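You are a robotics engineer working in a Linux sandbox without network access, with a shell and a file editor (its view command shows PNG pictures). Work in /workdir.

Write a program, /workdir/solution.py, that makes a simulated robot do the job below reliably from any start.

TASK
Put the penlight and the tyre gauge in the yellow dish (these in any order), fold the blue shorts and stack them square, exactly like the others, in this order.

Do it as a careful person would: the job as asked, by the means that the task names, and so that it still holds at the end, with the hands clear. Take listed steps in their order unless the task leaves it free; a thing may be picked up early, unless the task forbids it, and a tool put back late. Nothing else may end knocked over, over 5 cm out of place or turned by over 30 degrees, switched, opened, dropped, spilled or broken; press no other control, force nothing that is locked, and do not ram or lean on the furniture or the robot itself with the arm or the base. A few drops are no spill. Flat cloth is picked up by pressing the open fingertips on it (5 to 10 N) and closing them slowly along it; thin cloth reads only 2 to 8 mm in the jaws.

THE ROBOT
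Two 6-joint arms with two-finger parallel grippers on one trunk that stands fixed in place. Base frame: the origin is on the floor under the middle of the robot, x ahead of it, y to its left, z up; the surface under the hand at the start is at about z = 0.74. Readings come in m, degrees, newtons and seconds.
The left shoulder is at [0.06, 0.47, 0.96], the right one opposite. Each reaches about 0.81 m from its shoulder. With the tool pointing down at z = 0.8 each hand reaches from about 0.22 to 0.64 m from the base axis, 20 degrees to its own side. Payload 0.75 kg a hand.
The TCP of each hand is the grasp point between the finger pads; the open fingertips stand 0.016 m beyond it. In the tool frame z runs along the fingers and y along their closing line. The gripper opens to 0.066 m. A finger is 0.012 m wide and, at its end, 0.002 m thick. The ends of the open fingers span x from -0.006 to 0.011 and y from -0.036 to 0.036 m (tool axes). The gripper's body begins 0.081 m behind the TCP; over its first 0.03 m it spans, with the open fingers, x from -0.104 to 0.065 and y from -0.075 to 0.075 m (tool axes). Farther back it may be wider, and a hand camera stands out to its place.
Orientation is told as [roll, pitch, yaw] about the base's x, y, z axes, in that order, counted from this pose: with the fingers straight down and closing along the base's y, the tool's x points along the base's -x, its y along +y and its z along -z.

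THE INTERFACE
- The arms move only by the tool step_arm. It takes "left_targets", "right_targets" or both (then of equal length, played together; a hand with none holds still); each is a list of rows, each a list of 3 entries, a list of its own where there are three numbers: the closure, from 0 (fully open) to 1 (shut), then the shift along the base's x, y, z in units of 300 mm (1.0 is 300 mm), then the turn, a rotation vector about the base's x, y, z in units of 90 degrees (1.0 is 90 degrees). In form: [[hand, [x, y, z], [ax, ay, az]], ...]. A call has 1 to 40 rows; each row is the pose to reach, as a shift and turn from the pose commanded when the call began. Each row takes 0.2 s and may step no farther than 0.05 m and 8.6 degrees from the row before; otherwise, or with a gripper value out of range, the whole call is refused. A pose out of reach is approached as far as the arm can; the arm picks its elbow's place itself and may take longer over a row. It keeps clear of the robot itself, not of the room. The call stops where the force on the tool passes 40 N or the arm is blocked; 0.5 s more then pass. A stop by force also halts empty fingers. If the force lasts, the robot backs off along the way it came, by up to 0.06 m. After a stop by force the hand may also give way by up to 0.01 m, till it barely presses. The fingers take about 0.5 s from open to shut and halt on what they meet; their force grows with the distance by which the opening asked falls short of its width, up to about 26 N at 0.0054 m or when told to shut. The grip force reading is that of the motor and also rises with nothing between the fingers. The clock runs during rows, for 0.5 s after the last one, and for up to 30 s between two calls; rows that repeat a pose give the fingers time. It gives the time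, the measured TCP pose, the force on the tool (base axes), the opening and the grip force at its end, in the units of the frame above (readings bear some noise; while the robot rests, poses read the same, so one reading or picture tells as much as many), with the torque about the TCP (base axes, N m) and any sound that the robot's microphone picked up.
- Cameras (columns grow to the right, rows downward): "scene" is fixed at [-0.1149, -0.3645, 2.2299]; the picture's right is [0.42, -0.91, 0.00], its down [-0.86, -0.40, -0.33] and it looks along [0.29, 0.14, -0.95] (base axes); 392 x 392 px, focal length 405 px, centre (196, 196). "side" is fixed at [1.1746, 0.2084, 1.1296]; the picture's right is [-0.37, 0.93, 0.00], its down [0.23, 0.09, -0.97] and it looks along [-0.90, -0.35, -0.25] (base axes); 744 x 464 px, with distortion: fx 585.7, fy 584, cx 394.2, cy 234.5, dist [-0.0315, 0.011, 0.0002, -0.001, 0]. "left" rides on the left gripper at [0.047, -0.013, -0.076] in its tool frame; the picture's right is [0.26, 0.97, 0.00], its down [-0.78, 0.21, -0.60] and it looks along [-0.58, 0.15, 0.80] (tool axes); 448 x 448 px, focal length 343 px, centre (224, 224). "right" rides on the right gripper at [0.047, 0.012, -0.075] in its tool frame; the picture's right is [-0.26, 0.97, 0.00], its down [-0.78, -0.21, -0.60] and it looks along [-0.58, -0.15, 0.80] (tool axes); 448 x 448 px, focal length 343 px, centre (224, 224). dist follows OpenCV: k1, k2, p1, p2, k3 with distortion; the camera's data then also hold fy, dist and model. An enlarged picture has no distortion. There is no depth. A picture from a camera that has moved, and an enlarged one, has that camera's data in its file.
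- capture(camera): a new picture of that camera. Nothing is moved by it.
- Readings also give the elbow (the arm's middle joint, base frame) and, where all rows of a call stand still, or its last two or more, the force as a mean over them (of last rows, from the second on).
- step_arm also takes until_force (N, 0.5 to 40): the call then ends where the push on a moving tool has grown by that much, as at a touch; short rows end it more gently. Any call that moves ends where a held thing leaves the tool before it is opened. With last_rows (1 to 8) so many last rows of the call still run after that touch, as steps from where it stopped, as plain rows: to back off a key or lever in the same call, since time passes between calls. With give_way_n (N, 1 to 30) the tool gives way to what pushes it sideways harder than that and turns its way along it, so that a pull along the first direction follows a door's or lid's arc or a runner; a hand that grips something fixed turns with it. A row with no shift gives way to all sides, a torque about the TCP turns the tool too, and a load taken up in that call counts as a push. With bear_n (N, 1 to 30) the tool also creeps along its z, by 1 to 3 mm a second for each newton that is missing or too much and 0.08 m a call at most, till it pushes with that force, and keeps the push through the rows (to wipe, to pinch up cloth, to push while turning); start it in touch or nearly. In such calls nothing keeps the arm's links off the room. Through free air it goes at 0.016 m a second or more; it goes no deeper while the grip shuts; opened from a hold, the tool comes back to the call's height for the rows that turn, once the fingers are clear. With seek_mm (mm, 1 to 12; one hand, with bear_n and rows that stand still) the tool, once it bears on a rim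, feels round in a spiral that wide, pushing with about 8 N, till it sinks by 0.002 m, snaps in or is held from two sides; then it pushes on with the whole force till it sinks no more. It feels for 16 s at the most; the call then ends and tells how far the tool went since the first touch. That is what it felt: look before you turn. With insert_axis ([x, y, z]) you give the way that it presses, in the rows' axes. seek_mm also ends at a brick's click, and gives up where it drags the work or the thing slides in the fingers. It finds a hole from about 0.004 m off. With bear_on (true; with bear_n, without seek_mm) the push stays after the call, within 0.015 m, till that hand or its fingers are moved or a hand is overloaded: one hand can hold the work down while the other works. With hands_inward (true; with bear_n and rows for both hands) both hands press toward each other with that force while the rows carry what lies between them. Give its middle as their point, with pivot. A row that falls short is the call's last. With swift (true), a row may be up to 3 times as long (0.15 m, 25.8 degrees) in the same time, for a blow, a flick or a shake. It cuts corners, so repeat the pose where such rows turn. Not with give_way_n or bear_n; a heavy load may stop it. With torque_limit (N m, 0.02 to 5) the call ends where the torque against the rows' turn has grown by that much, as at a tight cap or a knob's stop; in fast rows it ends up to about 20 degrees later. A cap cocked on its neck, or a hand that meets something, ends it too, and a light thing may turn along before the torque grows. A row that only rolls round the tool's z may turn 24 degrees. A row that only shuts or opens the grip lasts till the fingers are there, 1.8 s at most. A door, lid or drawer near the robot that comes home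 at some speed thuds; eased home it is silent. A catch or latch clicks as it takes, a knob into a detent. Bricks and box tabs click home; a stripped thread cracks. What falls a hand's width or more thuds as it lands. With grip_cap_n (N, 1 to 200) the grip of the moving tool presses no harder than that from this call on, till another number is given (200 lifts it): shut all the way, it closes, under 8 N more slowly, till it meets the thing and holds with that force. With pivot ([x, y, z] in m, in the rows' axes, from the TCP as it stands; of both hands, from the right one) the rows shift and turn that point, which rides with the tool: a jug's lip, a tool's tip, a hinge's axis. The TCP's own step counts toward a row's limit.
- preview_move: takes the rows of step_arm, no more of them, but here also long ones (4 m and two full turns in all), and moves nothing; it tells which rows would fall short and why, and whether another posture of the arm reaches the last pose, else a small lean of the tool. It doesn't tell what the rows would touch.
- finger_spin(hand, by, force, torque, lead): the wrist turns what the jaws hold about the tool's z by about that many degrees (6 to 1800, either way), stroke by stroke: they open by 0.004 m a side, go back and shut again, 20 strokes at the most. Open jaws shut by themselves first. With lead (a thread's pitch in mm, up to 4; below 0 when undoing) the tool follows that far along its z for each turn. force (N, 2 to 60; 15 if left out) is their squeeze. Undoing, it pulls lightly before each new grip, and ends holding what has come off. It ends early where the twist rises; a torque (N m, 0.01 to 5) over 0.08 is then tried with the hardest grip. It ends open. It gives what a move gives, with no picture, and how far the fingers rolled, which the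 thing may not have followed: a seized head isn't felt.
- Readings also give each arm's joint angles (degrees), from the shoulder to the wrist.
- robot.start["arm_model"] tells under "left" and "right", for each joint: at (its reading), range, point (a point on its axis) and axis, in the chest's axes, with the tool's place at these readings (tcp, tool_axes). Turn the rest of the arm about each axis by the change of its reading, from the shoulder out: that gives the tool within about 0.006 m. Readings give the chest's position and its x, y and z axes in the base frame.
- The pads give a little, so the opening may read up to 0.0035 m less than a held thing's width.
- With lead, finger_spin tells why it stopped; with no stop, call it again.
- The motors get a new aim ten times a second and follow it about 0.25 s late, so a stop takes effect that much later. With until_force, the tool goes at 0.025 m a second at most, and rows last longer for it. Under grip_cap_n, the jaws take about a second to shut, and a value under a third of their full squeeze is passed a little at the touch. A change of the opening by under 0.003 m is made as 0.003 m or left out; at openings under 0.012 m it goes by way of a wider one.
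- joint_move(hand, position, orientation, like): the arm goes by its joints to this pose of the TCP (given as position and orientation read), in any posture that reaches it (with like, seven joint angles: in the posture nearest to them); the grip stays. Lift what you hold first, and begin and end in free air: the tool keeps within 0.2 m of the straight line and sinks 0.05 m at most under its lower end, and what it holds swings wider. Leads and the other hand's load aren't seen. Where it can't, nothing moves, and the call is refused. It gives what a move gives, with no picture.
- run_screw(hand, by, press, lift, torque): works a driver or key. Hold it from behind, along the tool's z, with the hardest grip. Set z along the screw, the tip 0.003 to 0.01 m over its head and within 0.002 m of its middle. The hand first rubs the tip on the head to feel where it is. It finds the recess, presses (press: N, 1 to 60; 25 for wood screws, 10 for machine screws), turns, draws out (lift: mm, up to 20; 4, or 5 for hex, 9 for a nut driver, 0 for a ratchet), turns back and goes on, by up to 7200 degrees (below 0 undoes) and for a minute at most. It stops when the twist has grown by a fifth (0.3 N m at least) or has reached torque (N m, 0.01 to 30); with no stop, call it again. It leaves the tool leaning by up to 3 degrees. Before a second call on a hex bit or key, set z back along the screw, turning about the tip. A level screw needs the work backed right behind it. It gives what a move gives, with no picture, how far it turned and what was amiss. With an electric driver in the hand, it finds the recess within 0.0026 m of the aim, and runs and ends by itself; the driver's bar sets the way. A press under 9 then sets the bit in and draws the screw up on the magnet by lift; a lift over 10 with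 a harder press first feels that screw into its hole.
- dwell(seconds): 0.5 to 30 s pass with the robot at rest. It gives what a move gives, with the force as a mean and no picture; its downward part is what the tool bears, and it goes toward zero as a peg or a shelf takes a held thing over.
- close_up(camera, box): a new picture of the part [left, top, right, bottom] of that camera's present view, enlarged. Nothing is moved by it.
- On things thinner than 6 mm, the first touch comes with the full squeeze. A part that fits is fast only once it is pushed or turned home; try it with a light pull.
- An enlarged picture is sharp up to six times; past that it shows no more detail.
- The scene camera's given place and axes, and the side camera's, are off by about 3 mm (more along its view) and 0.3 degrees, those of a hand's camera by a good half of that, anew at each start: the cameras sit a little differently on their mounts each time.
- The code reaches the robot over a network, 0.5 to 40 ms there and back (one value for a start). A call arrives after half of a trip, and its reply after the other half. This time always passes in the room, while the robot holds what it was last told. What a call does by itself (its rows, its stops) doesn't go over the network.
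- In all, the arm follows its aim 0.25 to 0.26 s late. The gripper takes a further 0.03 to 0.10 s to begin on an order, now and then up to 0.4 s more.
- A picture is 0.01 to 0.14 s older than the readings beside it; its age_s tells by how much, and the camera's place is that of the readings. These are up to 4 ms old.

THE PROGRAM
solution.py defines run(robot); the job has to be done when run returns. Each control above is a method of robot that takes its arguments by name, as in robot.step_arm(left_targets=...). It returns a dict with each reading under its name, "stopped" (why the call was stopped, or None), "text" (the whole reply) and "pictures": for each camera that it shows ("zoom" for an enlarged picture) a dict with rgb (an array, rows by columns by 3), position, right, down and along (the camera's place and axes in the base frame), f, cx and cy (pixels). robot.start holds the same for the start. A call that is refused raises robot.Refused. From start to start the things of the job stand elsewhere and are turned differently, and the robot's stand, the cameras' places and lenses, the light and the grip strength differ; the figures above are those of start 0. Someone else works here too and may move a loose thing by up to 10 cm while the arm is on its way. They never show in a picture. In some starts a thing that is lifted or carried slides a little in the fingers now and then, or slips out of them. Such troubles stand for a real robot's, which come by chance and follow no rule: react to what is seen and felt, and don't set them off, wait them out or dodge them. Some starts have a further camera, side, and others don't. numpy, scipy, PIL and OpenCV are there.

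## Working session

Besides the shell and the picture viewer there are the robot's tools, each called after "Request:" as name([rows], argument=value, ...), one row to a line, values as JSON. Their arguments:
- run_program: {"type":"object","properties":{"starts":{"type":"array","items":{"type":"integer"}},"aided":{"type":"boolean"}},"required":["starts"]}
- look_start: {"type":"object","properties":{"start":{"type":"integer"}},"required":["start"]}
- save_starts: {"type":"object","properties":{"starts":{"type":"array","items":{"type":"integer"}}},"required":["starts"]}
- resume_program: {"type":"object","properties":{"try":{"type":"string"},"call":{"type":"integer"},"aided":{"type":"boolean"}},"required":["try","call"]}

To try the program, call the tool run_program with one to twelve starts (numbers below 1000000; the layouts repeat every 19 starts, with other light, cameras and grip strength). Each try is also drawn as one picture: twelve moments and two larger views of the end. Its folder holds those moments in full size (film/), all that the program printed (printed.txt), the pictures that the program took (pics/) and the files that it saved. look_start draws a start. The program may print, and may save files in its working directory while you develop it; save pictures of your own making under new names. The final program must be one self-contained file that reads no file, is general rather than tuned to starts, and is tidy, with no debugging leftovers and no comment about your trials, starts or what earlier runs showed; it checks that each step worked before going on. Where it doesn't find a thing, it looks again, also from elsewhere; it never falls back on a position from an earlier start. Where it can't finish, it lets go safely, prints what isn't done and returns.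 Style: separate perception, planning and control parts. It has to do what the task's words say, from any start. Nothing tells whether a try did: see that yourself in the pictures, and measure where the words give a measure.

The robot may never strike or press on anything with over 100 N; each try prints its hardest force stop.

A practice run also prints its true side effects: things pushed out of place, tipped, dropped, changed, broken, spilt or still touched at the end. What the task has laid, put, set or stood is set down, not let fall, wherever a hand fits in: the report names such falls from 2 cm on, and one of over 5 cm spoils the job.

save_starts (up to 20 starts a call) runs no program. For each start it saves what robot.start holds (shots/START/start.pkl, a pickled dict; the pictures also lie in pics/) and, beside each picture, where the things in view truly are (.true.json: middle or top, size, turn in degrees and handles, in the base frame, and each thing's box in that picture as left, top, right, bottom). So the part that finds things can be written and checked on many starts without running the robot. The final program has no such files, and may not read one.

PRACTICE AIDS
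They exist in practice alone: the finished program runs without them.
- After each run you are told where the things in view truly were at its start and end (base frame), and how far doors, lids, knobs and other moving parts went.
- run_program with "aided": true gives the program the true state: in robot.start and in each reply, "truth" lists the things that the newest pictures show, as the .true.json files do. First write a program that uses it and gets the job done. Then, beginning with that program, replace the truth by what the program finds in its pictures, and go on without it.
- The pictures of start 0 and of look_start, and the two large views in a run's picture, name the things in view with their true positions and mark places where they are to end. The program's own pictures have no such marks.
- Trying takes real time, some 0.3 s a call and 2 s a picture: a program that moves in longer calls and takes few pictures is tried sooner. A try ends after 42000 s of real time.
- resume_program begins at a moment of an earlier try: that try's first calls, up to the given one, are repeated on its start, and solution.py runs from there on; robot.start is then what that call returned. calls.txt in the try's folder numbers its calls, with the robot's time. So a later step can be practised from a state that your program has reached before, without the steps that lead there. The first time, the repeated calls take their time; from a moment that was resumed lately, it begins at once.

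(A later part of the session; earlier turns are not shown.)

```bash
cd /workdir; sed -n 1,420p src/d_tshorts.py
```

```text
# ----------------------------------------------------------------------------
# The job: the shorts
# ----------------------------------------------------------------------------

WIDE_HOLD = {"left": -20, "right": 20}
TWO_LAYERS = 0.00315


class Spreader:
    """Gets the shorts from a heap, or from a fold gone wrong, to a hold on both ends of their waistband."""

    def __init__(self, workplace):
        self.workplace = workplace
        self.arms, self.hands, self.cameras = workplace.arms, workplace.hands, workplace.cameras
        self.front = workplace.table.front

    def take_waistband(self):
        """Hands the shorts on by their farthest corners till they trail from both legs, and then takes the waistband."""
        hands = self.hands
        for _ in range(6):
            self.take_first_corner()
            newest = self.take_lowest_corner()
            by_legs, corner = self.draw_out()
            if corner and not by_legs:
                newest = "left" if corner.point[1] > 0 else "right"
                hands.release([newest])
                self.pinch_tip(newest, corner)
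                by_legs, _ = self.draw_out()
            if by_legs and self.take_waist_ends(self.draw_in()):
                return
            if hands.both_hold():
                self.hand_over(newest)
        raise Setback("the waistband is not found")

    def gather(self):
        """Leaves the cloth in one hand at most, and tells which."""
        arms, hands = self.arms, self.hands
        holding = list(filter(hands.holds_cloth, HANDS))
        if len(holding) == 2:
            self.hand_over("left")
        for hand in HANDS:
            if hand not in holding and not arms.is_parked(hand):
                hands.release([hand])
        arms.park()
        return holding[0] if holding else None

    def hand_over(self, keeper):
        """Lets the cloth hang from one hand, and frees the other where the cloth has little way to swing."""
        other, span, x = OTHER[keeper], self.hands.span(), self.front + 0.09
        self.arms.carry({**reaching(keeper, (x, 0.09 * SIDE[keeper], TABLE + 0.6), 80),
                         **reaching(other, (x, (0.2 * span + 0.04) * SIDE[other], TABLE + 0.6 - 0.65 * span), 0)})
        self.arms.set_closure([other], closure_for(0.045), hold=2)
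        self.arms.park([other])

    def take_anywhere(self, hand, point, ground):
        point = at(point, ground + 0.007)
        self.hands.hover({hand: Pinch(point, 0.0, 0.045, 90)}, height=0.08)
        if not self.hands.pinch({hand: point}, level=False):
            raise Setback("the shorts are not caught")

    def pick_up(self):
        """Takes the loose shorts near their edge with the hand that reaches them better, and tells which."""
        view, cloth = self.workplace.look_at_shorts(self.workplace.find_shorts(), 0.4)
        points = view.points[view.grown(cloth, -0.025) & (view.points[..., 0] > self.front)]
        hand, point = min(((hand, point) for hand in HANDS for point in points[::20]),
                          key=lambda choice: abs(distance(choice[1], SHOULDER[choice[0]]) - 0.45))
        self.take_anywhere(hand, point, TABLE)
        return hand

    def raise_clear(self, hand):
        """Lifts the cloth straight up from where the hand holds it, and on till it hangs free."""
        arms = self.arms
        start = arms.position(hand)
        arms.carry({hand: (at(start, max(start[2], TABLE + 0.36)), yaw_of(arms.aim[hand].axes))})
        self.hands.tighten([hand])
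        arms.carry(reaching(hand, (0.5, (0.25 if hand == "left" else -0.1), TABLE + 0.65), 60))

    def correction(self, hand, corner):
        """The say that a hovering hand's own camera has in where a corner lies."""
        seen = tip_near(self.cameras.hand_view(hand, corner, 0.07, TABLE + 0.01), corner)
        return at(seen.point - corner, 0) / 2 if seen else np.zeros(3)

    def pinch_tip(self, hand, tip):
        point = at(tip.point + 0.017 * tip.inward, TABLE + 0.004)
        try:
            self.hands.hover({hand: Pinch(point, heading(tip.inward) + 35 * SIDE[hand], 0.045, 40)}, height=0.05)
        except Setback:
            return
        self.pinch_or_leave(hand, point + self.correction(hand, tip.point))

    def pinch_or_leave(self, hand, point):
        if self.hands.pinch({hand: point}, level=False):
            return True
        self.hands.release([hand])
        self.arms.park([hand])
        return False

    # The first corner

    def take_first_corner(self):
        """Takes a corner of the shorts with the left hand, if it is known where one lies."""
        corner, self.workplace.loose_corner = self.workplace.loose_corner, None
        if corner is not None:
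            self.take_corner_from_table(corner)
        elif not self.gather() and touches(self.workplace.tray, self.workplace.find_shorts(), 0.0):
            any(map(self.take_corner_from_tray, (False, True)))

    def take_corner_from_table(self, expected):
        """Pinches the outermost corner so narrowly that another stays out, should it lie beneath."""
        hands, inset = self.hands, 0.017
        hands.leave_lying()
        for thickest in (0.0046, 0.0046, 0.007):
            view, cloth = self.workplace.look_at_shorts(expected.origin, 0.2, cell=0.0015)
            tip = outermost_tip(cloth_tips(view, cloth, view.seen, 0.016), expected)
            if tip is None or touches(self.workplace.tray, tip.point, 0.01):
                break
            point = at(tip.point + inset * tip.inward, TABLE + 0.004)
            hands.hover({"left": Pinch(point, expected.angle + 90, 0.02 + inset, 40, (0.0,))}, height=0.05)
            caught = hands.pinch({"left": point + self.correction("left", tip.point)}, level=False)
            if caught and self.arms.opening("left") < thickest:
                break
            inset += -0.006 if caught else 0.007
            hands.leave_lying()

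    def take_corner_from_tray(self, by_hand):
        tray, z = self.workplace.look_at_tray(), TABLE + 0.012
        view = self.cameras.top_view(tray.frame.origin, 0.2, z, 0.0012)
        wall = tray.frame.world([(-0.1, tray.width / 2), (0, tray.width / 2)])
        if by_hand or not view.sample(view.framed, wall).all():
            view = self.workplace.view_by_hand(wall.mean(axis=0), 0.15, z)
        tips = cloth_tips(view, largest_patch(view.coloured("blue")), view.seen, 0.014)
        if not tips:
            return False
        corner = max(tips, key=lambda tip: tray.frame.local(tip.point) @ (-0.35, 1)).point
        inset = 0.026 * unit(tray.frame.world((0.02, 0.01)) - corner)
        self.hands.hover({"left": Pinch(at(corner + inset, z - 0.005), tray.frame.angle + 90, 0.045, 10)}, height=0.05)
        seen = tip_near(self.cameras.hand_view("left", corner, 0.07, z), corner)
        return seen is not None and self.pinch_or_leave("left", at(seen.point + inset, z - 0.005))

    # From corner to corner

    def take_lowest_corner(self):
        """Lets the shorts hang from one hand, tries to take their lowest corner with the other, and names that one."""
        holder = self.gather() or self.pick_up()
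        if self.arms.position(holder)[2] < TABLE + 0.5:
            self.raise_clear(holder)
        tail = self.draw_out_tail(holder)
        if tail:
            self.pinch_tip(OTHER[holder], tail)
        else:
            self.put_down()
        return OTHER[holder]

    def spreads_wide(self):
        """Lifts both pinches, and tells whether the cloth lets them part wider than the shorts are long."""
        frame = Frame(np.array([self.front + 0.12, 0.0]), 0.0)
        self.arms.carry(*two_handed(frame, self.hands.span() / 2, [(0, 0.42)], WIDE_HOLD))
        self.hands.tighten(HANDS)
        return self.hands.stretch(0.6) > 0.55 and self.hands.both_hold()

    def brush(self, holder, x, height, twist):
        """Sweeps the hanging shorts sideways over the table, and gives the end that trails or None."""
        side = SIDE[holder]
        start = -side * leftmost_reach(x, 0.585 if height > 0.5 else 0.63)
        self.arms.carry(reaching(holder, (x, start, TABLE + height + 0.18), 100, twist), hold=4)
        self.arms.carry(reaching(holder, (x, 0.3 * side, TABLE + height), 70, twist), step=0.035)
        view = self.cameras.top_view((x, 0.03 * side), 0.23, TABLE + 0.005, 0.0015)
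        beneath = self.workplace.on_table(view) & (np.abs(view.points[..., 0] - x) < 0.13)
        return farthest_tip(view, self.workplace.beside_pile(view) & beneath, (0.0, -side))

    def draw_out_tail(self, holder):
        """Brushes the shorts ever lower till their lowest corner trails, and anew while that is folded under; gives it or None."""
        x, height, twists = max(0.36, self.workplace.table.near + 0.1), 0.55, [0, 45, -45, 0]
        while height > 0.1 and self.hands.holds_cloth(holder):
            tail = self.brush(holder, x, height, twists[0])
            if tail and tail.point[0] < self.front:
                x = min(x + 0.07, 0.51)
            elif tail and SIDE[holder] * tail.point[1] < 0.12 and distance(tail.point, SHOULDER[OTHER[holder]]) < 0.685:
                twists.pop(0)
                if tail.sharpness > 0.655 or not twists:
                    return tail
                continue
            height -= 0.08
        return None

    def trail(self, stations, ground):
        self.hands.lay(two_handed(TRAIL, TRAIL_HALF_SPAN, stations, WIDE_HOLD, ground))

    def look_at_trail(self):
        return self.workplace.look_at_shorts(TRAIL.world((0.5, 0)), cell=0.0015)

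    def draw_out(self):
        """Draws the shorts away from the robot by two far corners; tells whether these are the legs', and what trails."""
        if not (self.hands.both_hold() and self.spreads_wide()):
            return False, None
        self.trail(drawing_out(self.workplace.table), TABLE + 0.02)
        view, cloth = self.look_at_trail()
        return trails_broadly(view, cloth), trailing_corner(view, cloth, self.front)

    def draw_in(self):
        """Draws the shorts towards the robot by their legs, lets go and gives the waistband's ends or None."""
        self.trail(drawing_in(self.workplace.table), TABLE)
        hold = self.hands.fingertips("left")
        self.hands.release(HANDS)
        ends = waistband_ends(*self.look_at_trail())
        if ends is None:
            self.workplace.loose_corner = Frame(hold[:2] + (0, 0.02), -90.0)
        return ends

    def take_waist_ends(self, ends):
        """Pinches the waistband across both side seams and lifts it; tells whether it hangs taut between the hands."""
        if ends is None:
            return False
        hands, angle = self.hands, frame_between(ends).angle
        inward = {hand: -SIDE[hand] * left_of(direction(angle)) for hand in HANDS}
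        points = {hand: at(ends[hand] + 0.006 * inward[hand] - 0.02 * direction(angle), TABLE + 0.004) for hand in HANDS}
        hands.hover({hand: Pinch(points[hand], angle + 90, 0.04, 10) for hand in HANDS}, height=0.05)
        points = {hand: points[hand] + self.correction(hand, ends[hand]) for hand in HANDS}
        if not hands.pinch(points, 0.002, {hand: 0.008 * inward[hand] for hand in HANDS}) and not hands.both_hold():
            return False
        self.arms.carry({hand: ((0.46, 0.15 * SIDE[hand], TABLE + 0.56), WIDE_HOLD[hand]) for hand in HANDS})
        hands.tighten(HANDS)
        return 0.3 < hands.stretch(0.395) < 0.385 and hands.both_hold()

    # Out of the way

    def take_off_pile(self):
        """Moves the shorts from the pile's top, or from near it, to the left, and keeps hold of them."""
        if self.gather() == "right":
            self.put_down()
        if not self.hands.holds_cloth("left"):
            try:
                self.take_anywhere("left", self.workplace.find_shorts(), TABLE)
            except Setback:
                self.take_anywhere("left", self.workplace.pile.world((0.09, -0.07)), PILE_TOP)
        self.raise_clear("left")
        self.arms.carry(*(reaching("left", (self.front + 0.16, y, TABLE + height), lean)
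                          for y, height, lean in ((0.22, 0.6, 60), (0.3, 0.05, 0))))

    def put_down(self):
        """Lays what is held in the middle of the table, well away from its edge."""
        hand = self.gather()
        if hand:
            self.raise_clear(hand)
            if self.arms.carry(*(reaching(hand, (self.front + ahead, y * SIDE[hand], TABLE + height), lean)
                                 for ahead, y, height, lean in ((0.14, 0.05, 0.6, 80), (0.24, 0.12, 0.05, 0)))):
                self.hands.release([hand])


class Folder:
    """Lays the shorts out from their waistband, folds them twice and stacks them."""

    def __init__(self, workplace):
        self.workplace = workplace
        self.arms, self.hands, self.cameras = workplace.arms, workplace.hands, workplace.cameras
        self.near, self.front = workplace.table.near, workplace.table.front

    def note_corner(self, frame, point, way):
        """Remembers where an end of the waistband lies and which way it runs, in case the folding has to begin anew."""
        self.workplace.loose_corner = Frame(frame.world(point), frame.angle + way)

    # Folding lengthwise

    def look_at_hems(self):
        view, cloth = self.workplace.look_at_shorts((self.front + 0.2, FOLDING_LINE), z=TABLE + 0.005)
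        return view, cloth, inner_hem_corners(view, cloth, Frame(np.array([self.front + 0.05, FOLDING_LINE]), 180.0))

    def lay_flat(self):
        """Draws the shorts out on the table till their legs end side by side; gives the frame between the waistband's ends."""
        frame, half = Frame(np.array([0.0, FOLDING_LINE]), 0.0), self.hands.span() / 2
        hems, drop, room = self.near + 0.03, LENGTH, room_ahead(frame, half, FAR_REACH - 0.015)
        for again in range(3):
            if again:
                self.arms.carry(*two_handed(frame, half, [(0.55, LENGTH + 0.1)], WIDE_HOLD))
            self.hands.lay(two_handed(frame, half, outward_lay(hems, room, drop), WIDE_HOLD))
            corners = self.look_at_hems()[2]
            if corners is None or corners[:, 0].min() < self.near + 0.015:
                hems += 0.012
            elif corners[:, 0].mean() > 0.405 + 0.012 * again:
                drop -= 0.025
            elif np.ptp(corners[:, 0]) < 0.035 + 0.01 * again:
                waist = frame_between(self.hands.holds())
                self.hands.release(HANDS)
                self.note_corner(waist, (-0.015, half), -90)
                return waist
        raise Setback("the shorts do not lie flat")

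    def hover_at_hems(self, corners):
        """Brings the right hand over the legs' inner corners, far enough back to see them; gives them as seen or None."""
        middle = corners.mean(axis=0)
        skew = np.clip(np.degrees(np.arctan2(corners[0, 0] - corners[1, 0], 0.06)), -30, 30)
        line = max(90 + skew, np.interp(distance(middle, SHOULDER["right"]), (0.6, 0.68), (60, 105)))
        setback = np.interp(middle[0], (0.27, 0.36), (0, 0.035))
        pinch = Pinch(at(middle + (0.018, 0), TABLE + 0.004), line, FULL_OPENING, 10)
        self.hands.hover({"right": pinch}, 90, 0.06 + 0.3 * setback, setback)
        view = self.cameras.hand_view("right", middle, 0.11, TABLE + 0.005)
        return inner_hem_corners(view, view.coloured("blue"), Frame(middle, 180.0))

    def take_hems(self, corners):
        """Pinches the inner corners of both legs together, first closing the gap between them."""
        trusted, misses, side, former_gap = 0.09, 0, 1, np.inf
        for attempt in range(9):
            middle, seen = corners.mean(axis=0), self.hover_at_hems(corners)
            if seen is not None and distance(seen.mean(axis=0), middle) < trusted:
                corners = seen
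            if distance(corners.mean(axis=0), middle) > 0.025:
                continue
            (x, y), gap, trusted = corners.mean(axis=0), corners[1, 1] - corners[0, 1], 0.022
            point = at((max(x + 0.018, self.near + 0.02), y), TABLE + 0.004)
            if gap > (0.022 if attempt < 3 or attempt % 2 else 0.045):
                side = side if gap < former_gap - 0.005 else -side
                corners, former_gap = self.close_gap(corners, point, side if gap > 0.05 else 0), gap
                continue
            if self.hands.pinch({"right": point}, TWO_LAYERS, lift=0.04):
                return
            self.hands.put_back({"right": point}, {"right": closure_for(0.05)})
            misses += 1
            if misses == 4:
                break
        raise Setback("the legs' ends are not caught")

    def close_gap(self, corners, point, side):
        """Draws the left leg's end (side 1), the right one's (-1) or both (0) to the middle; tells where they should be now."""
        arms, hands = self.arms, self.hands
        gap = corners[1, 1] - corners[0, 1]
        point = point + (0, side * (gap - 0.042) / 2, 0)
        opening = max(FULL_OPENING + 0.008 - gap, 0.025)
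        hands.press({"right": point}, level=True)
        arms.set_closure(["right"], closure_for(opening))
        arms.settle({"right": hands.tool_place("right", point) + 0.04 * UP}, 0.02)
        return corners + np.outer((min(1 - side, 1), max(-1 - side, -1)), (0, (FULL_OPENING - opening) / 2))

    def take_waist_middle(self, edge, angle, pleat):
        """Pinches both layers in the waistband's middle, and lifts a pleat out of the shorts."""
        arms, hands, ahead = self.arms, self.hands, direction(angle)
        point = at(edge - max(0.035, 1.25 * (distance(edge, SHOULDER["left"]) - 0.7)) * ahead, TABLE + 0.004)
        hands.hover({"left": Pinch(point, angle + 90, 0.045, 20)}, 90, height=0.06)
        for again in range(5):
            if hands.pinch({"left": point}, TWO_LAYERS, level=not again):
                hands.tighten(["left"])
                arms.carry({"left": (point + min(0.04 + 0.9 * pleat, 0.15) * UP, yaw_of(arms.aim["left"].axes))}, step=0.03)
                if arms.opening("left") > TWO_LAYERS:
                    return
            # The lower layer lags behind, so the upper one is set back onto it.
            point -= at(0.016 * ahead, 0)
            hands.put_back({"left": point}, {"left": closure_for(0.045)})
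        raise Setback("the waistband's middle is not caught")

    def take_centre_line(self, waist):
        view, cloth, corners = self.look_at_hems()
        if corners is None:
            raise Setback("the shorts do not lie flat")
        edge = edge_point(view, cloth, waist, (-0.08, 0), 0, 0.12)
        self.take_waist_middle(edge, waist.angle, max(LENGTH - 0.02 - distance(edge, corners.mean(axis=0)), 0.0))
        self.take_hems(corners)

    def halve(self, waist):
        """Lifts the flat shorts by their centre line and lays them down doubled, across the table."""
        arms, hands = self.arms, self.hands
        self.take_centre_line(waist)
        self.workplace.loose_corner = None
        yaws = {hand: wrapped(yaw_of(arms.aim[hand].axes) + 90) for hand in HANDS}
        lay = Frame(np.array([np.clip(self.near + 0.047, 0.275, 0.372), 0.0]), 0.0)
        arms.carry(*(two_handed(Frame(np.array([x, FOLDING_LINE - 0.02]), angle), half, [(0, height)], yaws)[0]
                     for x, angle, half, height in ((0.43, -70, 0.16, 0.27), (0.45, -35, 0.18, 0.33), (0.5, 0, 0.19, 0.37))))
        half = hands.stretch(0.45) / 2
        hands.lay(two_handed(lay, half, inward_lay(0.285, min(0.455, room_ahead(lay, half, 0.745))), yaws))
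        hands.release(HANDS)
        self.note_corner(lay, (0.17, half + 0.013), 180)

    # Folding across

    def take_cross_fold(self):
        """Pinches all layers of the halved shorts at both ends of the second fold."""
        view, cloth = self.workplace.look_at_shorts((self.front + 0.13, 0.0))
        strip, misfit = measure_strip(view, cloth)
        if misfit > 0.0085:
            raise Setback("the shorts are not halved neatly")
        along, slant = cross_fold({along: strip_edge(view, cloth, strip, along, 1) for along in (0.36, 0.4, 0.44)})
        points = {}
        for hand, inset in (("left", 0.026), ("right", 0.043)):
            across = strip_edge(view, cloth, strip, along, -SIDE[hand]) + SIDE[hand] * inset
            points[hand] = at(strip.world((along + slant * (across - 0.135), across)), TABLE + 0.007)
        line = frame_between(points).angle
        self.hands.hover({hand: Pinch(points[hand], line, FULL_OPENING, 60) for hand in HANDS}, -90, height=0.05)
        deeper = {hand: -0.012 * SIDE[hand] * left_of(direction(line)) for hand in HANDS}
        if not self.hands.pinch(points, 0.004, deeper, lift=0.06, force=18.0, tug=True):
            raise Setback("the cross fold is not caught")

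    def held_line(self):
        """The frame between the hands, half their distance, and their yaws in that frame."""
        frame = frame_between(self.hands.holds())
        return frame, self.hands.span() / 2, {hand: yaw_of(self.arms.aim[hand].axes) - frame.angle for hand in HANDS}

    def fold_across(self):
        """Lifts the halved shorts by the cross fold and lays them down doubled, without letting go."""
        self.take_cross_fold()
        self.workplace.loose_corner = None
        held, half, yaws = self.held_line()
        self.arms.carry(*(two_handed(Frame(held.origin + (ahead, 0), angle), half, [(0, height)], yaws)[0]
                          for ahead, angle, height in ((0, 90, 0.2), (0.015, 75, 0.31), (0.045, 45, 0.33), (0.09, 0, 0.34))))
        half = self.hands.stretch(0.26) / 2
        lay = Frame(np.array([max(self.near + 0.02, 0.3), 0.01]), 0.0)
        self.hands.lay(two_handed(lay, half, inward_lay(0.265, min(0.435, room_ahead(lay, half, 0.745))), yaws))

    def set_aside(self, stacking):
        """Slides the folded shorts to the left, where the left hand keeps its hold, and checks them."""
        _, half, yaws = self.held_line()
        aside = waiting_place(self.workplace.table, stacking, half)
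        self.arms.carry(*two_handed(aside, half, [(0, self.arms.aim["right"].position[2] - TABLE), (0, 0.03)], yaws), step=0.03)
        hold = self.hands.fingertips("right")
        self.hands.release(["right"])
        self.note_corner(aside, (0.225, -0.058), 90)
        return self.check_pack(aside, hold)

    def check_pack(self, aside, hold):
        """The rectangle round the folded shorts, and where the right hand can take them again."""
        view, cloth = self.workplace.look_at_shorts(aside.world((0.1, 0)), 0.26, TABLE + 0.015, 0.0015)
```

```bash
cd /workdir; sed -n 420,480p src/d_tshorts.py; cat src/e_job.py
```

```text
        view, cloth = self.workplace.look_at_shorts(aside.world((0.1, 0)), 0.26, TABLE + 0.015, 0.0015)
        arm = (view.warmth() < 0.4 * self.workplace.warmth) & ~view.coloured("blue") & self.workplace.on_table(view)
        pack, misfit = measure_pack(view, cloth, view.grown(view.grown(arm, -0.004), 0.006), aside.angle)
        if misfit > 0.012 or not (0.256 < pack.length < 0.3 and 0.292 < pack.width < 0.335):
            raise Setback("the shorts are not folded neatly")
        edge = edge_point(view, cloth, pack.frame, pack.frame.local(hold) + (0.03, 0), 180)
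        return pack, edge + 0.016 * direction(pack.frame.angle)

    # Stacking

    def lay_on_pile(self, pack, hold):
        """Lifts the folded shorts by their fold and lays them on the pile; tells where they were let go."""
        hands, pile = self.hands, self.workplace.pile
        ahead, point = direction(pack.frame.angle), at(hold, TABLE + 0.008)
        left = hands.fingertips("left")
        hands.hover({"right": Pinch(point, pack.frame.angle, 0.056, 35)}, height=0.05)
        if not hands.pinch({"right": point}, 0.0042, {"right": 0.005 * ahead}):
            raise Setback("the folded shorts are not caught")
        self.workplace.loose_corner = None
        goals = {hand: pile.world(STACK.frame.world(pack.frame.local(place) + LAYING_DRIFT))
                 for hand, place in (("left", left), ("right", hold + 0.01 * ahead))}
        held, half, yaws = self.held_line()
        self.arms.carry(*two_handed(held, half, [(0.02, 0.1), (0.05, 0.25), (0.05, 0.34)], yaws))
        self.arms.carry(*two_handed(frame_between(goals), half, [(0.15, 0.37)], yaws))
        return self.lay_hanging(goals, yaws)

    def lay_hanging(self, goals, yaws):
        """Lays the hanging shorts on the pile so that the hands end at their goals; tells where they let go."""
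        hands, angle = self.hands, frame_between(goals).angle
        half = hands.stretch(0.26) / 2 - 0.002
        lay = Frame(Frame(goals["left"], angle).world((0, -half)), angle)
        room = room_ahead(lay, half, 0.745)
        places = two_handed(lay, half, [(min(ahead, room), height) for ahead, height in PILE_LAY], yaws, PILE_TOP + 0.006)
        hands.lay(places)
        self.arms.settle({hand: place[0] for hand, place in places[-1].items()}, 0.005)
        holds = hands.holds()
        hands.release(HANDS)
        return holds

    def correction(self, pack):
        """The shift that the stacked shorts need, or None if they lie square; a small pack may stand out less on one side."""
        self.arms.park()
        pile = self.workplace.pile
        overhang = measure_overhang(self.cameras.top_view(pile.world(PILE_MIDDLE), 0.27, PILE_TOP + 0.006, 0.0015), pile, STACK)
        allowed = np.minimum(0.014, 0.027 + np.array([pack.length - STACK.length, pack.width - STACK.width]))
        return None if (overhang < allowed).all() else turned(0.6 * np.subtract(*overhang.clip(0)), pile.angle)

    def lay_again(self, holds, shift):
        """Peels the stacked shorts off the pile by the places where they were let go, and lays them down shifted."""
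        line = frame_between(holds).angle
        points = {hand: at(hold[:2] - 0.008 * direction(line), PILE_TOP + 0.008) for hand, hold in holds.items()}
        self.hands.hover({hand: Pinch(points[hand], line, 0.056, 35) for hand in HANDS}, height=0.05)
        if not self.hands.pinch(points, 0.0042, {hand: 0.005 * direction(line) for hand in HANDS}):
            raise Setback("the stacked shorts are not caught")
        held, half, yaws = self.held_line()
        self.arms.carry(*two_handed(held, half, PILE_LIFT, yaws, PILE_TOP), step=0.035)
        return self.lay_hanging({hand: hold[:2] + shift for hand, hold in holds.items()}, yaws)


# ----------------------------------------------------------------------------
# The job as a whole
# ----------------------------------------------------------------------------

class Job:
    """Does the steps in their order, and leaves the pile and the tray where they were."""

    FOLDING_TRIES = 20
    PATIENCE = 3600.0

    def __init__(self, robot):
        self.workplace = Workplace(robot)
        self.tidier = Tidier(self.workplace)
        self.spreader = Spreader(self.workplace)
        self.folder = Folder(self.workplace)
        self.tray_home = self.workplace.look_at_tray().frame
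        self.pile_home = self.workplace.look_at_pile()
        self.pile_fetched = False
        self.stacked = False

    def steps(self):
        return [
            ("the penlight is not in the dish", lambda: self.tidier.put_in_dish("penlight", "tyre gauge")),
            ("the tyre gauge is not in the dish", lambda: self.tidier.put_in_dish("tyre gauge", "penlight")),
            ("the shorts are not folded and stacked", self.fold_and_stack),
            ("the pile is not back in its place", self.return_pile),
            ("the tray is not back in its place", self.return_tray),
            ("the dish does not hold both things at the end", self.check_dish),
        ]

    def attempt(self, step):
        """Does a step, and gives the reason if it fails."""
        try:
            step()
        except (Setback, self.workplace.arms.robot.Refused) as failure:
            return str(failure)
        except (ValueError, IndexError):
            return "a picture does not show what it should"
        return None

    def fold_and_stack(self):
        workplace = self.workplace
        self.tidier.slide_tray(tray_aside(workplace.table, workplace.look_at_tray()))
        dish = workplace.look_for("dish")
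        aside, stacking = pile_aside(workplace.table, workplace.look_at_pile(), dish), stacking_place(workplace.table, dish)
        self.tidier.slide_pile(aside, 0.03)
        for tries_left in reversed(range(self.FOLDING_TRIES)):
            reason = self.attempt(self.fold) or self.attempt(lambda: self.stack(stacking))
            if reason is None:
                return
            last = not tries_left or self.out_of_patience()
            if self.pile_fetched and not (last and self.stacked):
                self.make_room(aside)
            if last:
                self.spreader.put_down()
                raise Setback(reason)

    def fold(self):
        self.spreader.take_waistband()
        self.folder.halve(self.folder.lay_flat())
        self.folder.fold_across()

    def stack(self, stacking):
        """Brings the pile to where both hands reach over it, and lays the folded shorts on it till they lie square."""
        folder = self.folder
        pack, hold = folder.set_aside(stacking)
        self.pile_fetched = True
        self.workplace.look_at_pile()
        self.tidier.slide_pile(stacking, 0.02)
        holds = folder.lay_on_pile(pack, hold)
        self.stacked = True
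        for lays_left in reversed(range(3)):
            shift = folder.correction(pack)
            if shift is None:
                return
            if lays_left:
                holds = folder.lay_again(holds, shift)
        raise Setback("the shorts do not lie square on the pile")

    def out_of_patience(self):
        return self.workplace.arms.readings["clock"] > self.PATIENCE

    def make_room(self, aside):
        """Parts the shorts from the pile, and moves the pile out of their way again."""
        if self.workplace.loose_corner is None:
            self.spreader.take_off_pile()
        else:
            self.workplace.hands.leave_lying()
        self.stacked = False
        self.workplace.look_at_pile()
        self.tidier.slide_pile(aside, 0.03)
        self.pile_fetched = False

    def return_pile(self):
        self.workplace.look_at_pile()
        if self.stacked:
            self.tidier.push_stack(self.pile_home)
        else:
            self.tidier.slide_pile(self.pile_home, 0.025)

    def return_tray(self):
        if not self.stacked and not touches(self.workplace.tray, self.workplace.find_shorts(), 0.0):
            raise Setback("the shorts lie in its way")
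        self.tidier.slide_tray(self.tray_home)

    def check_dish(self):
        self.tidier.put_in_dish("penlight", "tyre gauge")
        self.tidier.put_in_dish("tyre gauge", "penlight")

    def clear_hands(self):
        """Sets down whatever is still held, and takes the hands away."""
        arms, hands = self.workplace.arms, self.workplace.hands
        for hand in HANDS:
            if arms.aim[hand].closure > 0.94:
                if arms.opening(hand) > EMPTY:
                    point = hands.fingertips(hand)
                    arms.shift({hand: (self.workplace.ground(point) + 0.02 - point[2]) * UP}, step=0.03)
                hands.let_go(hand, 0.02)
        arms.park()


def run(robot):
    try:
        job = Job(robot)
    except (Setback, robot.Refused) as failure:
        print(f"Nothing is done: {failure}.")
        return
    for shortcoming, step in job.steps():
        reason = job.attempt(step)
        job.attempt(job.clear_hands)
        if reason:
            print(f"Not done: {shortcoming} ({reason}).")
```

```bash
cd /workdir; cat src/c_control.py
```

```text
# ----------------------------------------------------------------------------
# Control
# ----------------------------------------------------------------------------

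ROW_STEP, ROW_TURN = 0.048, 8.0
SHUT = 1.0
EMPTY = 0.0006
PARKING = {hand: Goal(SHOULDER[hand] + (0.05, 0.26 * SIDE[hand], 0.04), tool_axes(45.0 * SIDE[hand])) for hand in HANDS}


def closure_for(opening):
    return float(np.clip(1 - opening / FULL_OPENING, 0, 1))


def stiffness(hand, point):
    """Newtons for each metre that the hand is told to go beyond what it touches."""
    return np.interp(distance(point, SHOULDER[hand]), [0.35, 0.5, 0.7], [1800, 1200, 550])


class Arms:
    """Moves the arms through absolute poses and keeps track of what they were told."""

    def __init__(self, robot):
        self.robot = robot
        self.readings = robot.start if "left_position" in robot.start else robot.dwell(seconds=0.5)
        self.aim = {hand: Goal(self.position(hand), self.axes(hand), closure_for(self.opening(hand))) for hand in HANDS}
        self.parked_error = {}

    def position(self, hand):
        return np.array(self.readings[hand + "_position"])

    def axes(self, hand):
        return Rotation.from_euler("xyz", self.readings[hand + "_orientation"], degrees=True).as_matrix() @ DOWN

    def force(self, hand):
        return np.array(self.readings[hand + "_contact_force"])

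    def torque(self, hand):
        return np.array(self.readings[hand + "_wrist_torque"])

    def opening(self, hand):
        return self.readings[hand + "_opening"]

    def grip_force(self, hand):
        return self.readings[hand + "_grip_force"]

    def error(self, hand):
        return self.position(hand) - self.aim[hand].position

    def move(self, *waypoints, step=ROW_STEP, hold=0, **options):
        """Goes through waypoints, each a Goal per hand. Tells whether the last was reached."""
        hands = [hand for hand in HANDS if any(hand in waypoint for waypoint in waypoints)]
        rows = [{hand: self.aim[hand] for hand in hands}]
        for waypoint in waypoints:
            rows += self._rows_between(rows[-1], waypoint, step)
        rows = rows[1:] + rows[-1:] * hold
        return all(self._play(rows[first:first + 40], options) for first in range(0, len(rows), 40))

    @staticmethod
    def _rows_between(start, waypoint, step):
        end = {hand: Goal(*(old if new is None else new for old, new in zip(goal, waypoint.get(hand, Goal()))))
               for hand, goal in start.items()}
        count = int(np.ceil(max(max(np.linalg.norm(end[hand].position - goal.position) / step,
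                                    angle_between(end[hand].axes, goal.axes) / ROW_TURN, 1) for hand, goal in start.items())))
        return [{hand: blend(goal, end[hand], share)._replace(closure=goal.closure + share * (end[hand].closure - goal.closure))
                 for hand, goal in start.items()} for share in np.arange(1, count + 1) / count]

    def _play(self, rows, options):
        targets = {}
        for hand in rows[0]:
            origin = self.aim[hand]
            targets[hand + "_targets"] = [
                [float(np.clip(row[hand].closure, 0, 1)), ((row[hand].position - origin.position) / 0.3).tolist(),
                 (Rotation.from_matrix(row[hand].axes @ origin.axes.T).as_rotvec() / (np.pi / 2)).tolist()]
                for row in rows]
        self.readings = self.robot.step_arm(**targets, **options)
        shortfall = re.search(r"\(row (\d+):[^)]*short by ([\d.]+) m", self.readings["text"])
        reached = not self.readings["stopped"] and "out of reach" not in self.readings["text"]
        for hand, goal in rows[-1].items():
            if reached:
                self.aim[hand] = goal
            elif shortfall and not self.readings["stopped"] and float(shortfall[2]) < 0.012:
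                self.aim[hand] = rows[int(shortfall[1]) - 1][hand]
            else:
                self.aim[hand] = Goal(self.position(hand), self.axes(hand), goal.closure)
        return reached

    def orient(self, positions, options):
        """Picks orientations for some hands that keep them clear of each other and of a hand that holds still."""
        still = {hand: self.aim[hand] for hand in HANDS if hand not in options}
        return choose_orientations({**positions, **{hand: aim.position for hand, aim in still.items()}},
                                   {**options, **{hand: (aim.axes[None], np.zeros(1)) for hand, aim in still.items()}})

    def carry(self, *places, **options):
        """Goes through places, each a (position, yaw[, lean]) per hand, leaning the tool as the reach demands."""
        waypoints = []
        for place in places:
            before = waypoints[-1] if waypoints else self.aim
            positions = {hand: np.array(wish[0], float) for hand, wish in place.items()}
            axes = self.orient(positions, {
                hand: carry_options(hand, positions[hand], *wish[1:], before=before[hand]) for hand, wish in place.items()})
            waypoints.append({hand: Goal(positions[hand], axes[hand]) for hand in place})
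        return self.move(*waypoints, **options)

    def travel(self, goals):
        """Takes hands to poses by way of free air."""
        if all(distance(self.aim[hand].position, goal.position) < 0.07
               and angle_between(self.aim[hand].axes, goal.axes) < 60 for hand, goal in goals.items()):
            return self.move(goals)
        return self.move(*free_ways(self.aim, goals))

    def shift(self, offsets, closure=None, **options):
        return self.move({hand: Goal(self.aim[hand].position + offset, None, closure)
                          for hand, offset in offsets.items()}, **options)

    def settle(self, positions, tolerance=0.004):
        """Brings the hands to positions as they are read, against the joints' friction."""
        for _ in range(3):
            offsets = {hand: position - self.position(hand) for hand, position in positions.items()}
            if max(map(np.linalg.norm, offsets.values())) < tolerance or not self.shift(offsets):
                break

    def set_closure(self, hands, *closures, **options):
        return self.move(*({hand: Goal(closure=closure) for hand in hands} for closure in closures), **options)

    def withdraw(self, hands, height=0.07):
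        """Draws the hands back along their fingers."""
        return self.shift({hand: -height * self.aim[hand].axes[:, 2] + 0.02 * UP for hand in hands})

    def is_parked(self, hand):
        return distance(self.aim[hand].position, PARKING[hand].position) < 0.06

    def park(self, hands=HANDS):
        """Swings hands out of the scene camera's view of the table, unless they are shut on something."""
        goals = {hand: PARKING[hand] for hand in hands if self.aim[hand].closure < 0.95 and not self.is_parked(hand)}
        if goals and self.travel(goals):
            for hand in goals:
                self._allow_for_creep(hand)

    def _allow_for_creep(self, hand):
        """Bearing on something shifts the robot's own aim, which shows as a changed error at the parking place."""
        creep = self.error(hand) - self.parked_error.setdefault(hand, self.error(hand))
        if np.linalg.norm(creep) > 0.01:
            self.aim[hand] = self.aim[hand]._replace(position=self.aim[hand].position + creep)


Pinch = namedtuple("Pinch", "point line opening freedom flips", defaults=((0.0, 180.0),))


class Hands:
    """Takes hold of things and of cloth, and lets them go."""

    PRESS = 11.0
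    GRIP = 28.0

    def __init__(self, arms):
        self.arms = arms

    def hover(self, pinches, later_turn=0.0, height=0.04, setback=0.0):
        """Brings the fingers over the points, closing along the lines."""
        arms = self.arms
        axes = arms.orient({hand: pinch.point + FINGERTIP * UP for hand, pinch in pinches.items()}, {
            hand: pinch_options(hand, pinch.point, pinch.line, pinch.freedom, later_turn, flips=pinch.flips)
            for hand, pinch in pinches.items()})
        goals = {}
        for hand, pinch in pinches.items():
            position = pinch.point + height * UP + axes[hand] @ (setback, 0, -FINGERTIP)
            goals[hand] = Goal(position, axes[hand], closure_for(pinch.opening))
        return arms.travel(goals)

    def fingertips(self, hand):
        return self.arms.position(hand) + FINGERTIP * self.arms.axes(hand)[:, 2]

    def holds(self):
        return {hand: self.fingertips(hand) for hand in HANDS}

    def tool_place(self, hand, point):
        """Where the tool stands when its fingertips are at a point."""
        return point - FINGERTIP * self.arms.axes(hand)[:, 2]

    def lower(self, hand, point, clear=0.035):
        """Takes the fingertips to a point from straight above, or until they touch; tells how far above it they end."""
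        arms, place = self.arms, self.tool_place(hand, point)
        arms.settle({hand: place + clear * UP}, 0.003)
        arms.shift({hand: place - arms.position(hand) + 0.005 * UP}, step=0.012)
        for _ in range(8):
            offset = place - arms.position(hand)
            if offset[2] > -0.002 or arms.force(hand)[2] > 6 or not arms.shift({hand: np.clip(offset, -0.006, 0.006)}):
                break
        if arms.force(hand)[2] > 6:
            arms.shift({hand: 0.003 * UP})
        return arms.position(hand)[2] - place[2]

    def shut(self, hands):
        """Shuts the fingers, and once more from a little wider where the grip stays weak."""
        arms = self.arms
        for again in range(3):
            if again:
                arms.move({hand: Goal(closure=closure_for(arms.opening(hand) + 0.004)) for hand in hands})
            if not arms.set_closure(hands, SHUT, grip_cap_n=self.GRIP):
                arms.set_closure(hands, SHUT)
            hands = [hand for hand in hands if arms.opening(hand) > EMPTY and arms.grip_force(hand) < 15]
            if not hands:
                break

    def let_go(self, hand, margin=0.008):
        """Opens just enough to free a thing and rises off it."""
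        self.arms.set_closure([hand], closure_for(self.arms.opening(hand) + margin))
        self.arms.withdraw([hand])

    def press(self, points, force=PRESS, level=False):
        """Presses the fingertips on the cloth; if asked, so that both of them bear."""
        arms = self.arms
        aim = {hand: self.tool_place(hand, point) - arms.error(hand) * [0.7, 0.7, 0] - 0.7 * force / stiffness(hand, point) * UP
               for hand, point in points.items()}
        arms.move({hand: Goal(at(aim[hand], arms.aim[hand].position[2])) for hand in aim},
                  {hand: Goal(aim[hand] + 0.018 * UP) for hand in aim}, {hand: Goal(aim[hand]) for hand in aim}, step=0.02)
        self._bear(points, force)
        if level:
            for angle in (4.0, 2.0, 1.0):
                self._roll_level(points, angle)
            self._bear(points, force)

    def _bear(self, points, force):
        arms = self.arms
        for _ in range(5):
            lacks = {hand: force - arms.force(hand)[2] for hand, point in points.items()
                     if arms.force(hand)[2] < force - 1.5 and self.fingertips(hand)[2] > point[2] - 0.018}
            gaps = {hand: max(self.fingertips(hand)[2] - points[hand][2], 0) * (lack > force - 3) for hand, lack in lacks.items()}
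            if not lacks or not arms.shift({hand: -min(gaps[hand] + (lack + 1) / stiffness(hand, points[hand]), 0.015) * UP
                                            for hand, lack in lacks.items()}):
                break

    def _roll_level(self, points, angle):
        """Lifts the fingers, rolls them the way the wrist's torque shows, and presses again."""
        arms, goals, lifts = self.arms, {}, {}
        for hand, point in points.items():
            aim = arms.aim[hand]
            torque = arms.torque(hand) - FINGERTIP * np.cross(arms.axes(hand)[:, 2], arms.force(hand))
            position = aim.position + 0.6 * at(point - self.fingertips(hand), 0)
            rolled = rolled_about_tips(position, aim.axes, angle * np.sign(torque @ hinge_of(aim.axes)))
            slack = min(posture(hand, rolled[0] + rise * UP, rolled[1]).slack for rise in (-0.01, 0.07))
            goals[hand] = Goal(*rolled) if slack > 0.5 else Goal(aim.position, aim.axes)
            lifts[hand] = (max(arms.error(hand)[2], 0) + 0.03) * UP
        raised = {hand: goal._replace(position=goal.position + lifts[hand]) for hand, goal in goals.items()}
        arms.move({hand: Goal(arms.aim[hand].position + lifts[hand]) for hand in goals}, raised, raised, goals, step=0.025)

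    def pinch(self, points, least=EMPTY, deeper=None, lift=0.025, force=PRESS, level=True, tug=False):
        """Gathers cloth under the hovering fingers and lifts it; tells whether each hand holds at least this thickness.

        With a step for each hand that leads deeper into the cloth, a thin hold is put back and tried again there.
        """
        arms, points, thin = self.arms, dict(points), list(points)
        closures = {hand: arms.aim[hand].closure for hand in points}
        for again in range(4 if deeper else 1):
            if again:
                self.put_back({hand: points[hand] for hand in thin}, closures)
                points.update({hand: points[hand] + at(deeper[hand], 0) / again for hand in thin})
            self.press({hand: points[hand] for hand in thin}, force + again, level and not again)
            self.shut(thin)
            arms.move({hand: Goal(arms.position(hand) + lift * UP) for hand in thin}, step=0.02)
            if tug and all(arms.opening(hand) > least for hand in points):
                self.tug()
            thin = [hand for hand in points if not least < arms.opening(hand) < 0.025]
            if not thin:
                break
        return not thin

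    def tug(self):
        """Pulls the hands apart for a moment, which draws out layers that are barely caught."""
        before = {hand: Goal(self.arms.aim[hand].position) for hand in HANDS}
        self.stretch(self.span() + 0.04, 10.0)
        self.arms.move(before)
        self.tighten(HANDS)

    def put_back(self, points, closures):
        """Sets pinched cloth down where it was, and smooths it by opening the fingers on it."""
        self.press(points, 6.0)
        self.arms.move({hand: Goal(closure=closures[hand]) for hand in points})
        self.arms.move({hand: Goal(self.tool_place(hand, point) + 0.05 * UP) for hand, point in points.items()})

    def approach(self, hand, path, height, way=None):
        """Brings the shut fingers over the start of a path, in a posture that can follow it."""
        axes = self.arms.orient({hand: path[0] + FINGERTIP * UP}, {hand: path_options(hand, path, way)})[hand]
        self.arms.travel({hand: Goal(path[0] + height * UP - FINGERTIP * axes[:, 2], axes, 0.9)})

    def drag(self, hand, path, force=6.0):
        """Presses the fingers on something flat and takes it along a path."""
        arms = self.arms
        self.approach(hand, path, 0.045)
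        self.press({hand: path[0]}, force + 3)
        lead = arms.aim[hand].position - at(self.fingertips(hand) - path[0], 0) - path[0]
        arms.move(*({hand: Goal(point + lead)} for point in path[1:]), step=0.025, bear_n=force)
        arms.shift({hand: at(path[-1] - self.fingertips(hand), 0)}, bear_n=force)
        arms.withdraw([hand], 0.09)

    def push(self, hand, start, end, tips_first=True):
        """Moves the fingertips just above the table from one point to another, and tells where they got."""
        arms, way = self.arms, at(unit((end - start)[:2]), 0)
        self.approach(hand, [start, end], 0.08, way[:2] if tips_first else None)
        self.lower(hand, start, 0.06)
        arms.shift({hand: at(end - self.fingertips(hand) - 0.004 * way, 0)}, step=0.02)
        for _ in range(3):
            offset = end - self.fingertips(hand)
            if offset @ way < 0.002 or not arms.shift({hand: at(offset, max(offset[2], -0.004))}):
                break
        reached = self.fingertips(hand)
        arms.shift({hand: -0.035 * way + 0.01 * UP})
        arms.withdraw([hand], 0.09)
        return reached

    def slide(self, hand, offset, turn):
        """Moves what is gripped over the table, leaning along the fingers' faces as the reach demands."""
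        arms = self.arms
        point, line = self.fingertips(hand) + offset, heading(arms.aim[hand].axes[:, 1]) + turn
        axes, cost = pinch_options(hand, point, line, 0, tilt=tilt_of(arms.aim[hand].axes))
        cost = cost + 1000 * (axes[:, :, 1] @ arms.aim[hand].axes[:, 1] < 0)
        axes = arms.orient({hand: point}, {hand: (axes, cost)})[hand]
        arms.move({hand: Goal(point - FINGERTIP * axes[:, 2] - arms.error(hand), axes)}, step=0.025)

    def holds_cloth(self, hand):
        return self.arms.aim[hand].closure > 0.94 and EMPTY < self.arms.opening(hand) < 0.025

    def both_hold(self):
        return all(map(self.holds_cloth, HANDS))

    def holds_thing(self, hand):
        return 0.012 < self.arms.opening(hand) < 0.036

    def tighten(self, hands):
        weak = [hand for hand in hands if self.holds_cloth(hand) and self.arms.grip_force(hand) < 15]
        if weak:
            self.arms.set_closure(weak, 0.95, SHUT)

    def span(self):
        return float(np.linalg.norm(self.arms.position("left") - self.arms.position("right")))

    def stretch(self, longest, pull=7.5):
        """Moves the hands apart until the cloth is taut, and gives the span."""
        arms = self.arms
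        while self.span() < longest:
            apart = unit(arms.position("left") - arms.position("right"))
            if (arms.force("right") - arms.force("left")) @ apart / 2 > pull:
                arms.shift({hand: -0.004 * SIDE[hand] * apart for hand in HANDS})
                break
            if not arms.shift({hand: 0.012 * SIDE[hand] * apart for hand in HANDS}):
                break
        return self.span()

    def lay(self, places):
        """Takes what hangs from both hands to a first place, lets it settle and lays it through the others."""
        for _ in range(3):
            laid = self.arms.carry(places[0], hold=4) and self.arms.carry(*places[1:], step=0.035)
            if not self.both_hold():
                raise Setback("the shorts slip out of the fingers")
            if laid:
                return
        raise Setback("the arms do not get through the laying")

    def release(self, hands, opening=0.045):
        self.arms.set_closure(hands, closure_for(opening))
        self.arms.withdraw(hands, 0.06)

    def leave_lying(self):
        """Lowers the hands that are shut to the table, and takes both hands away."""
        arms = self.arms
        shut = [hand for hand in HANDS if arms.aim[hand].closure > 0.94]
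        if shut:
            arms.shift({hand: min(TABLE + 0.02 - self.fingertips(hand)[2], 0) * UP for hand in shut}, step=0.03)
            self.release(shut)
        arms.park()
```

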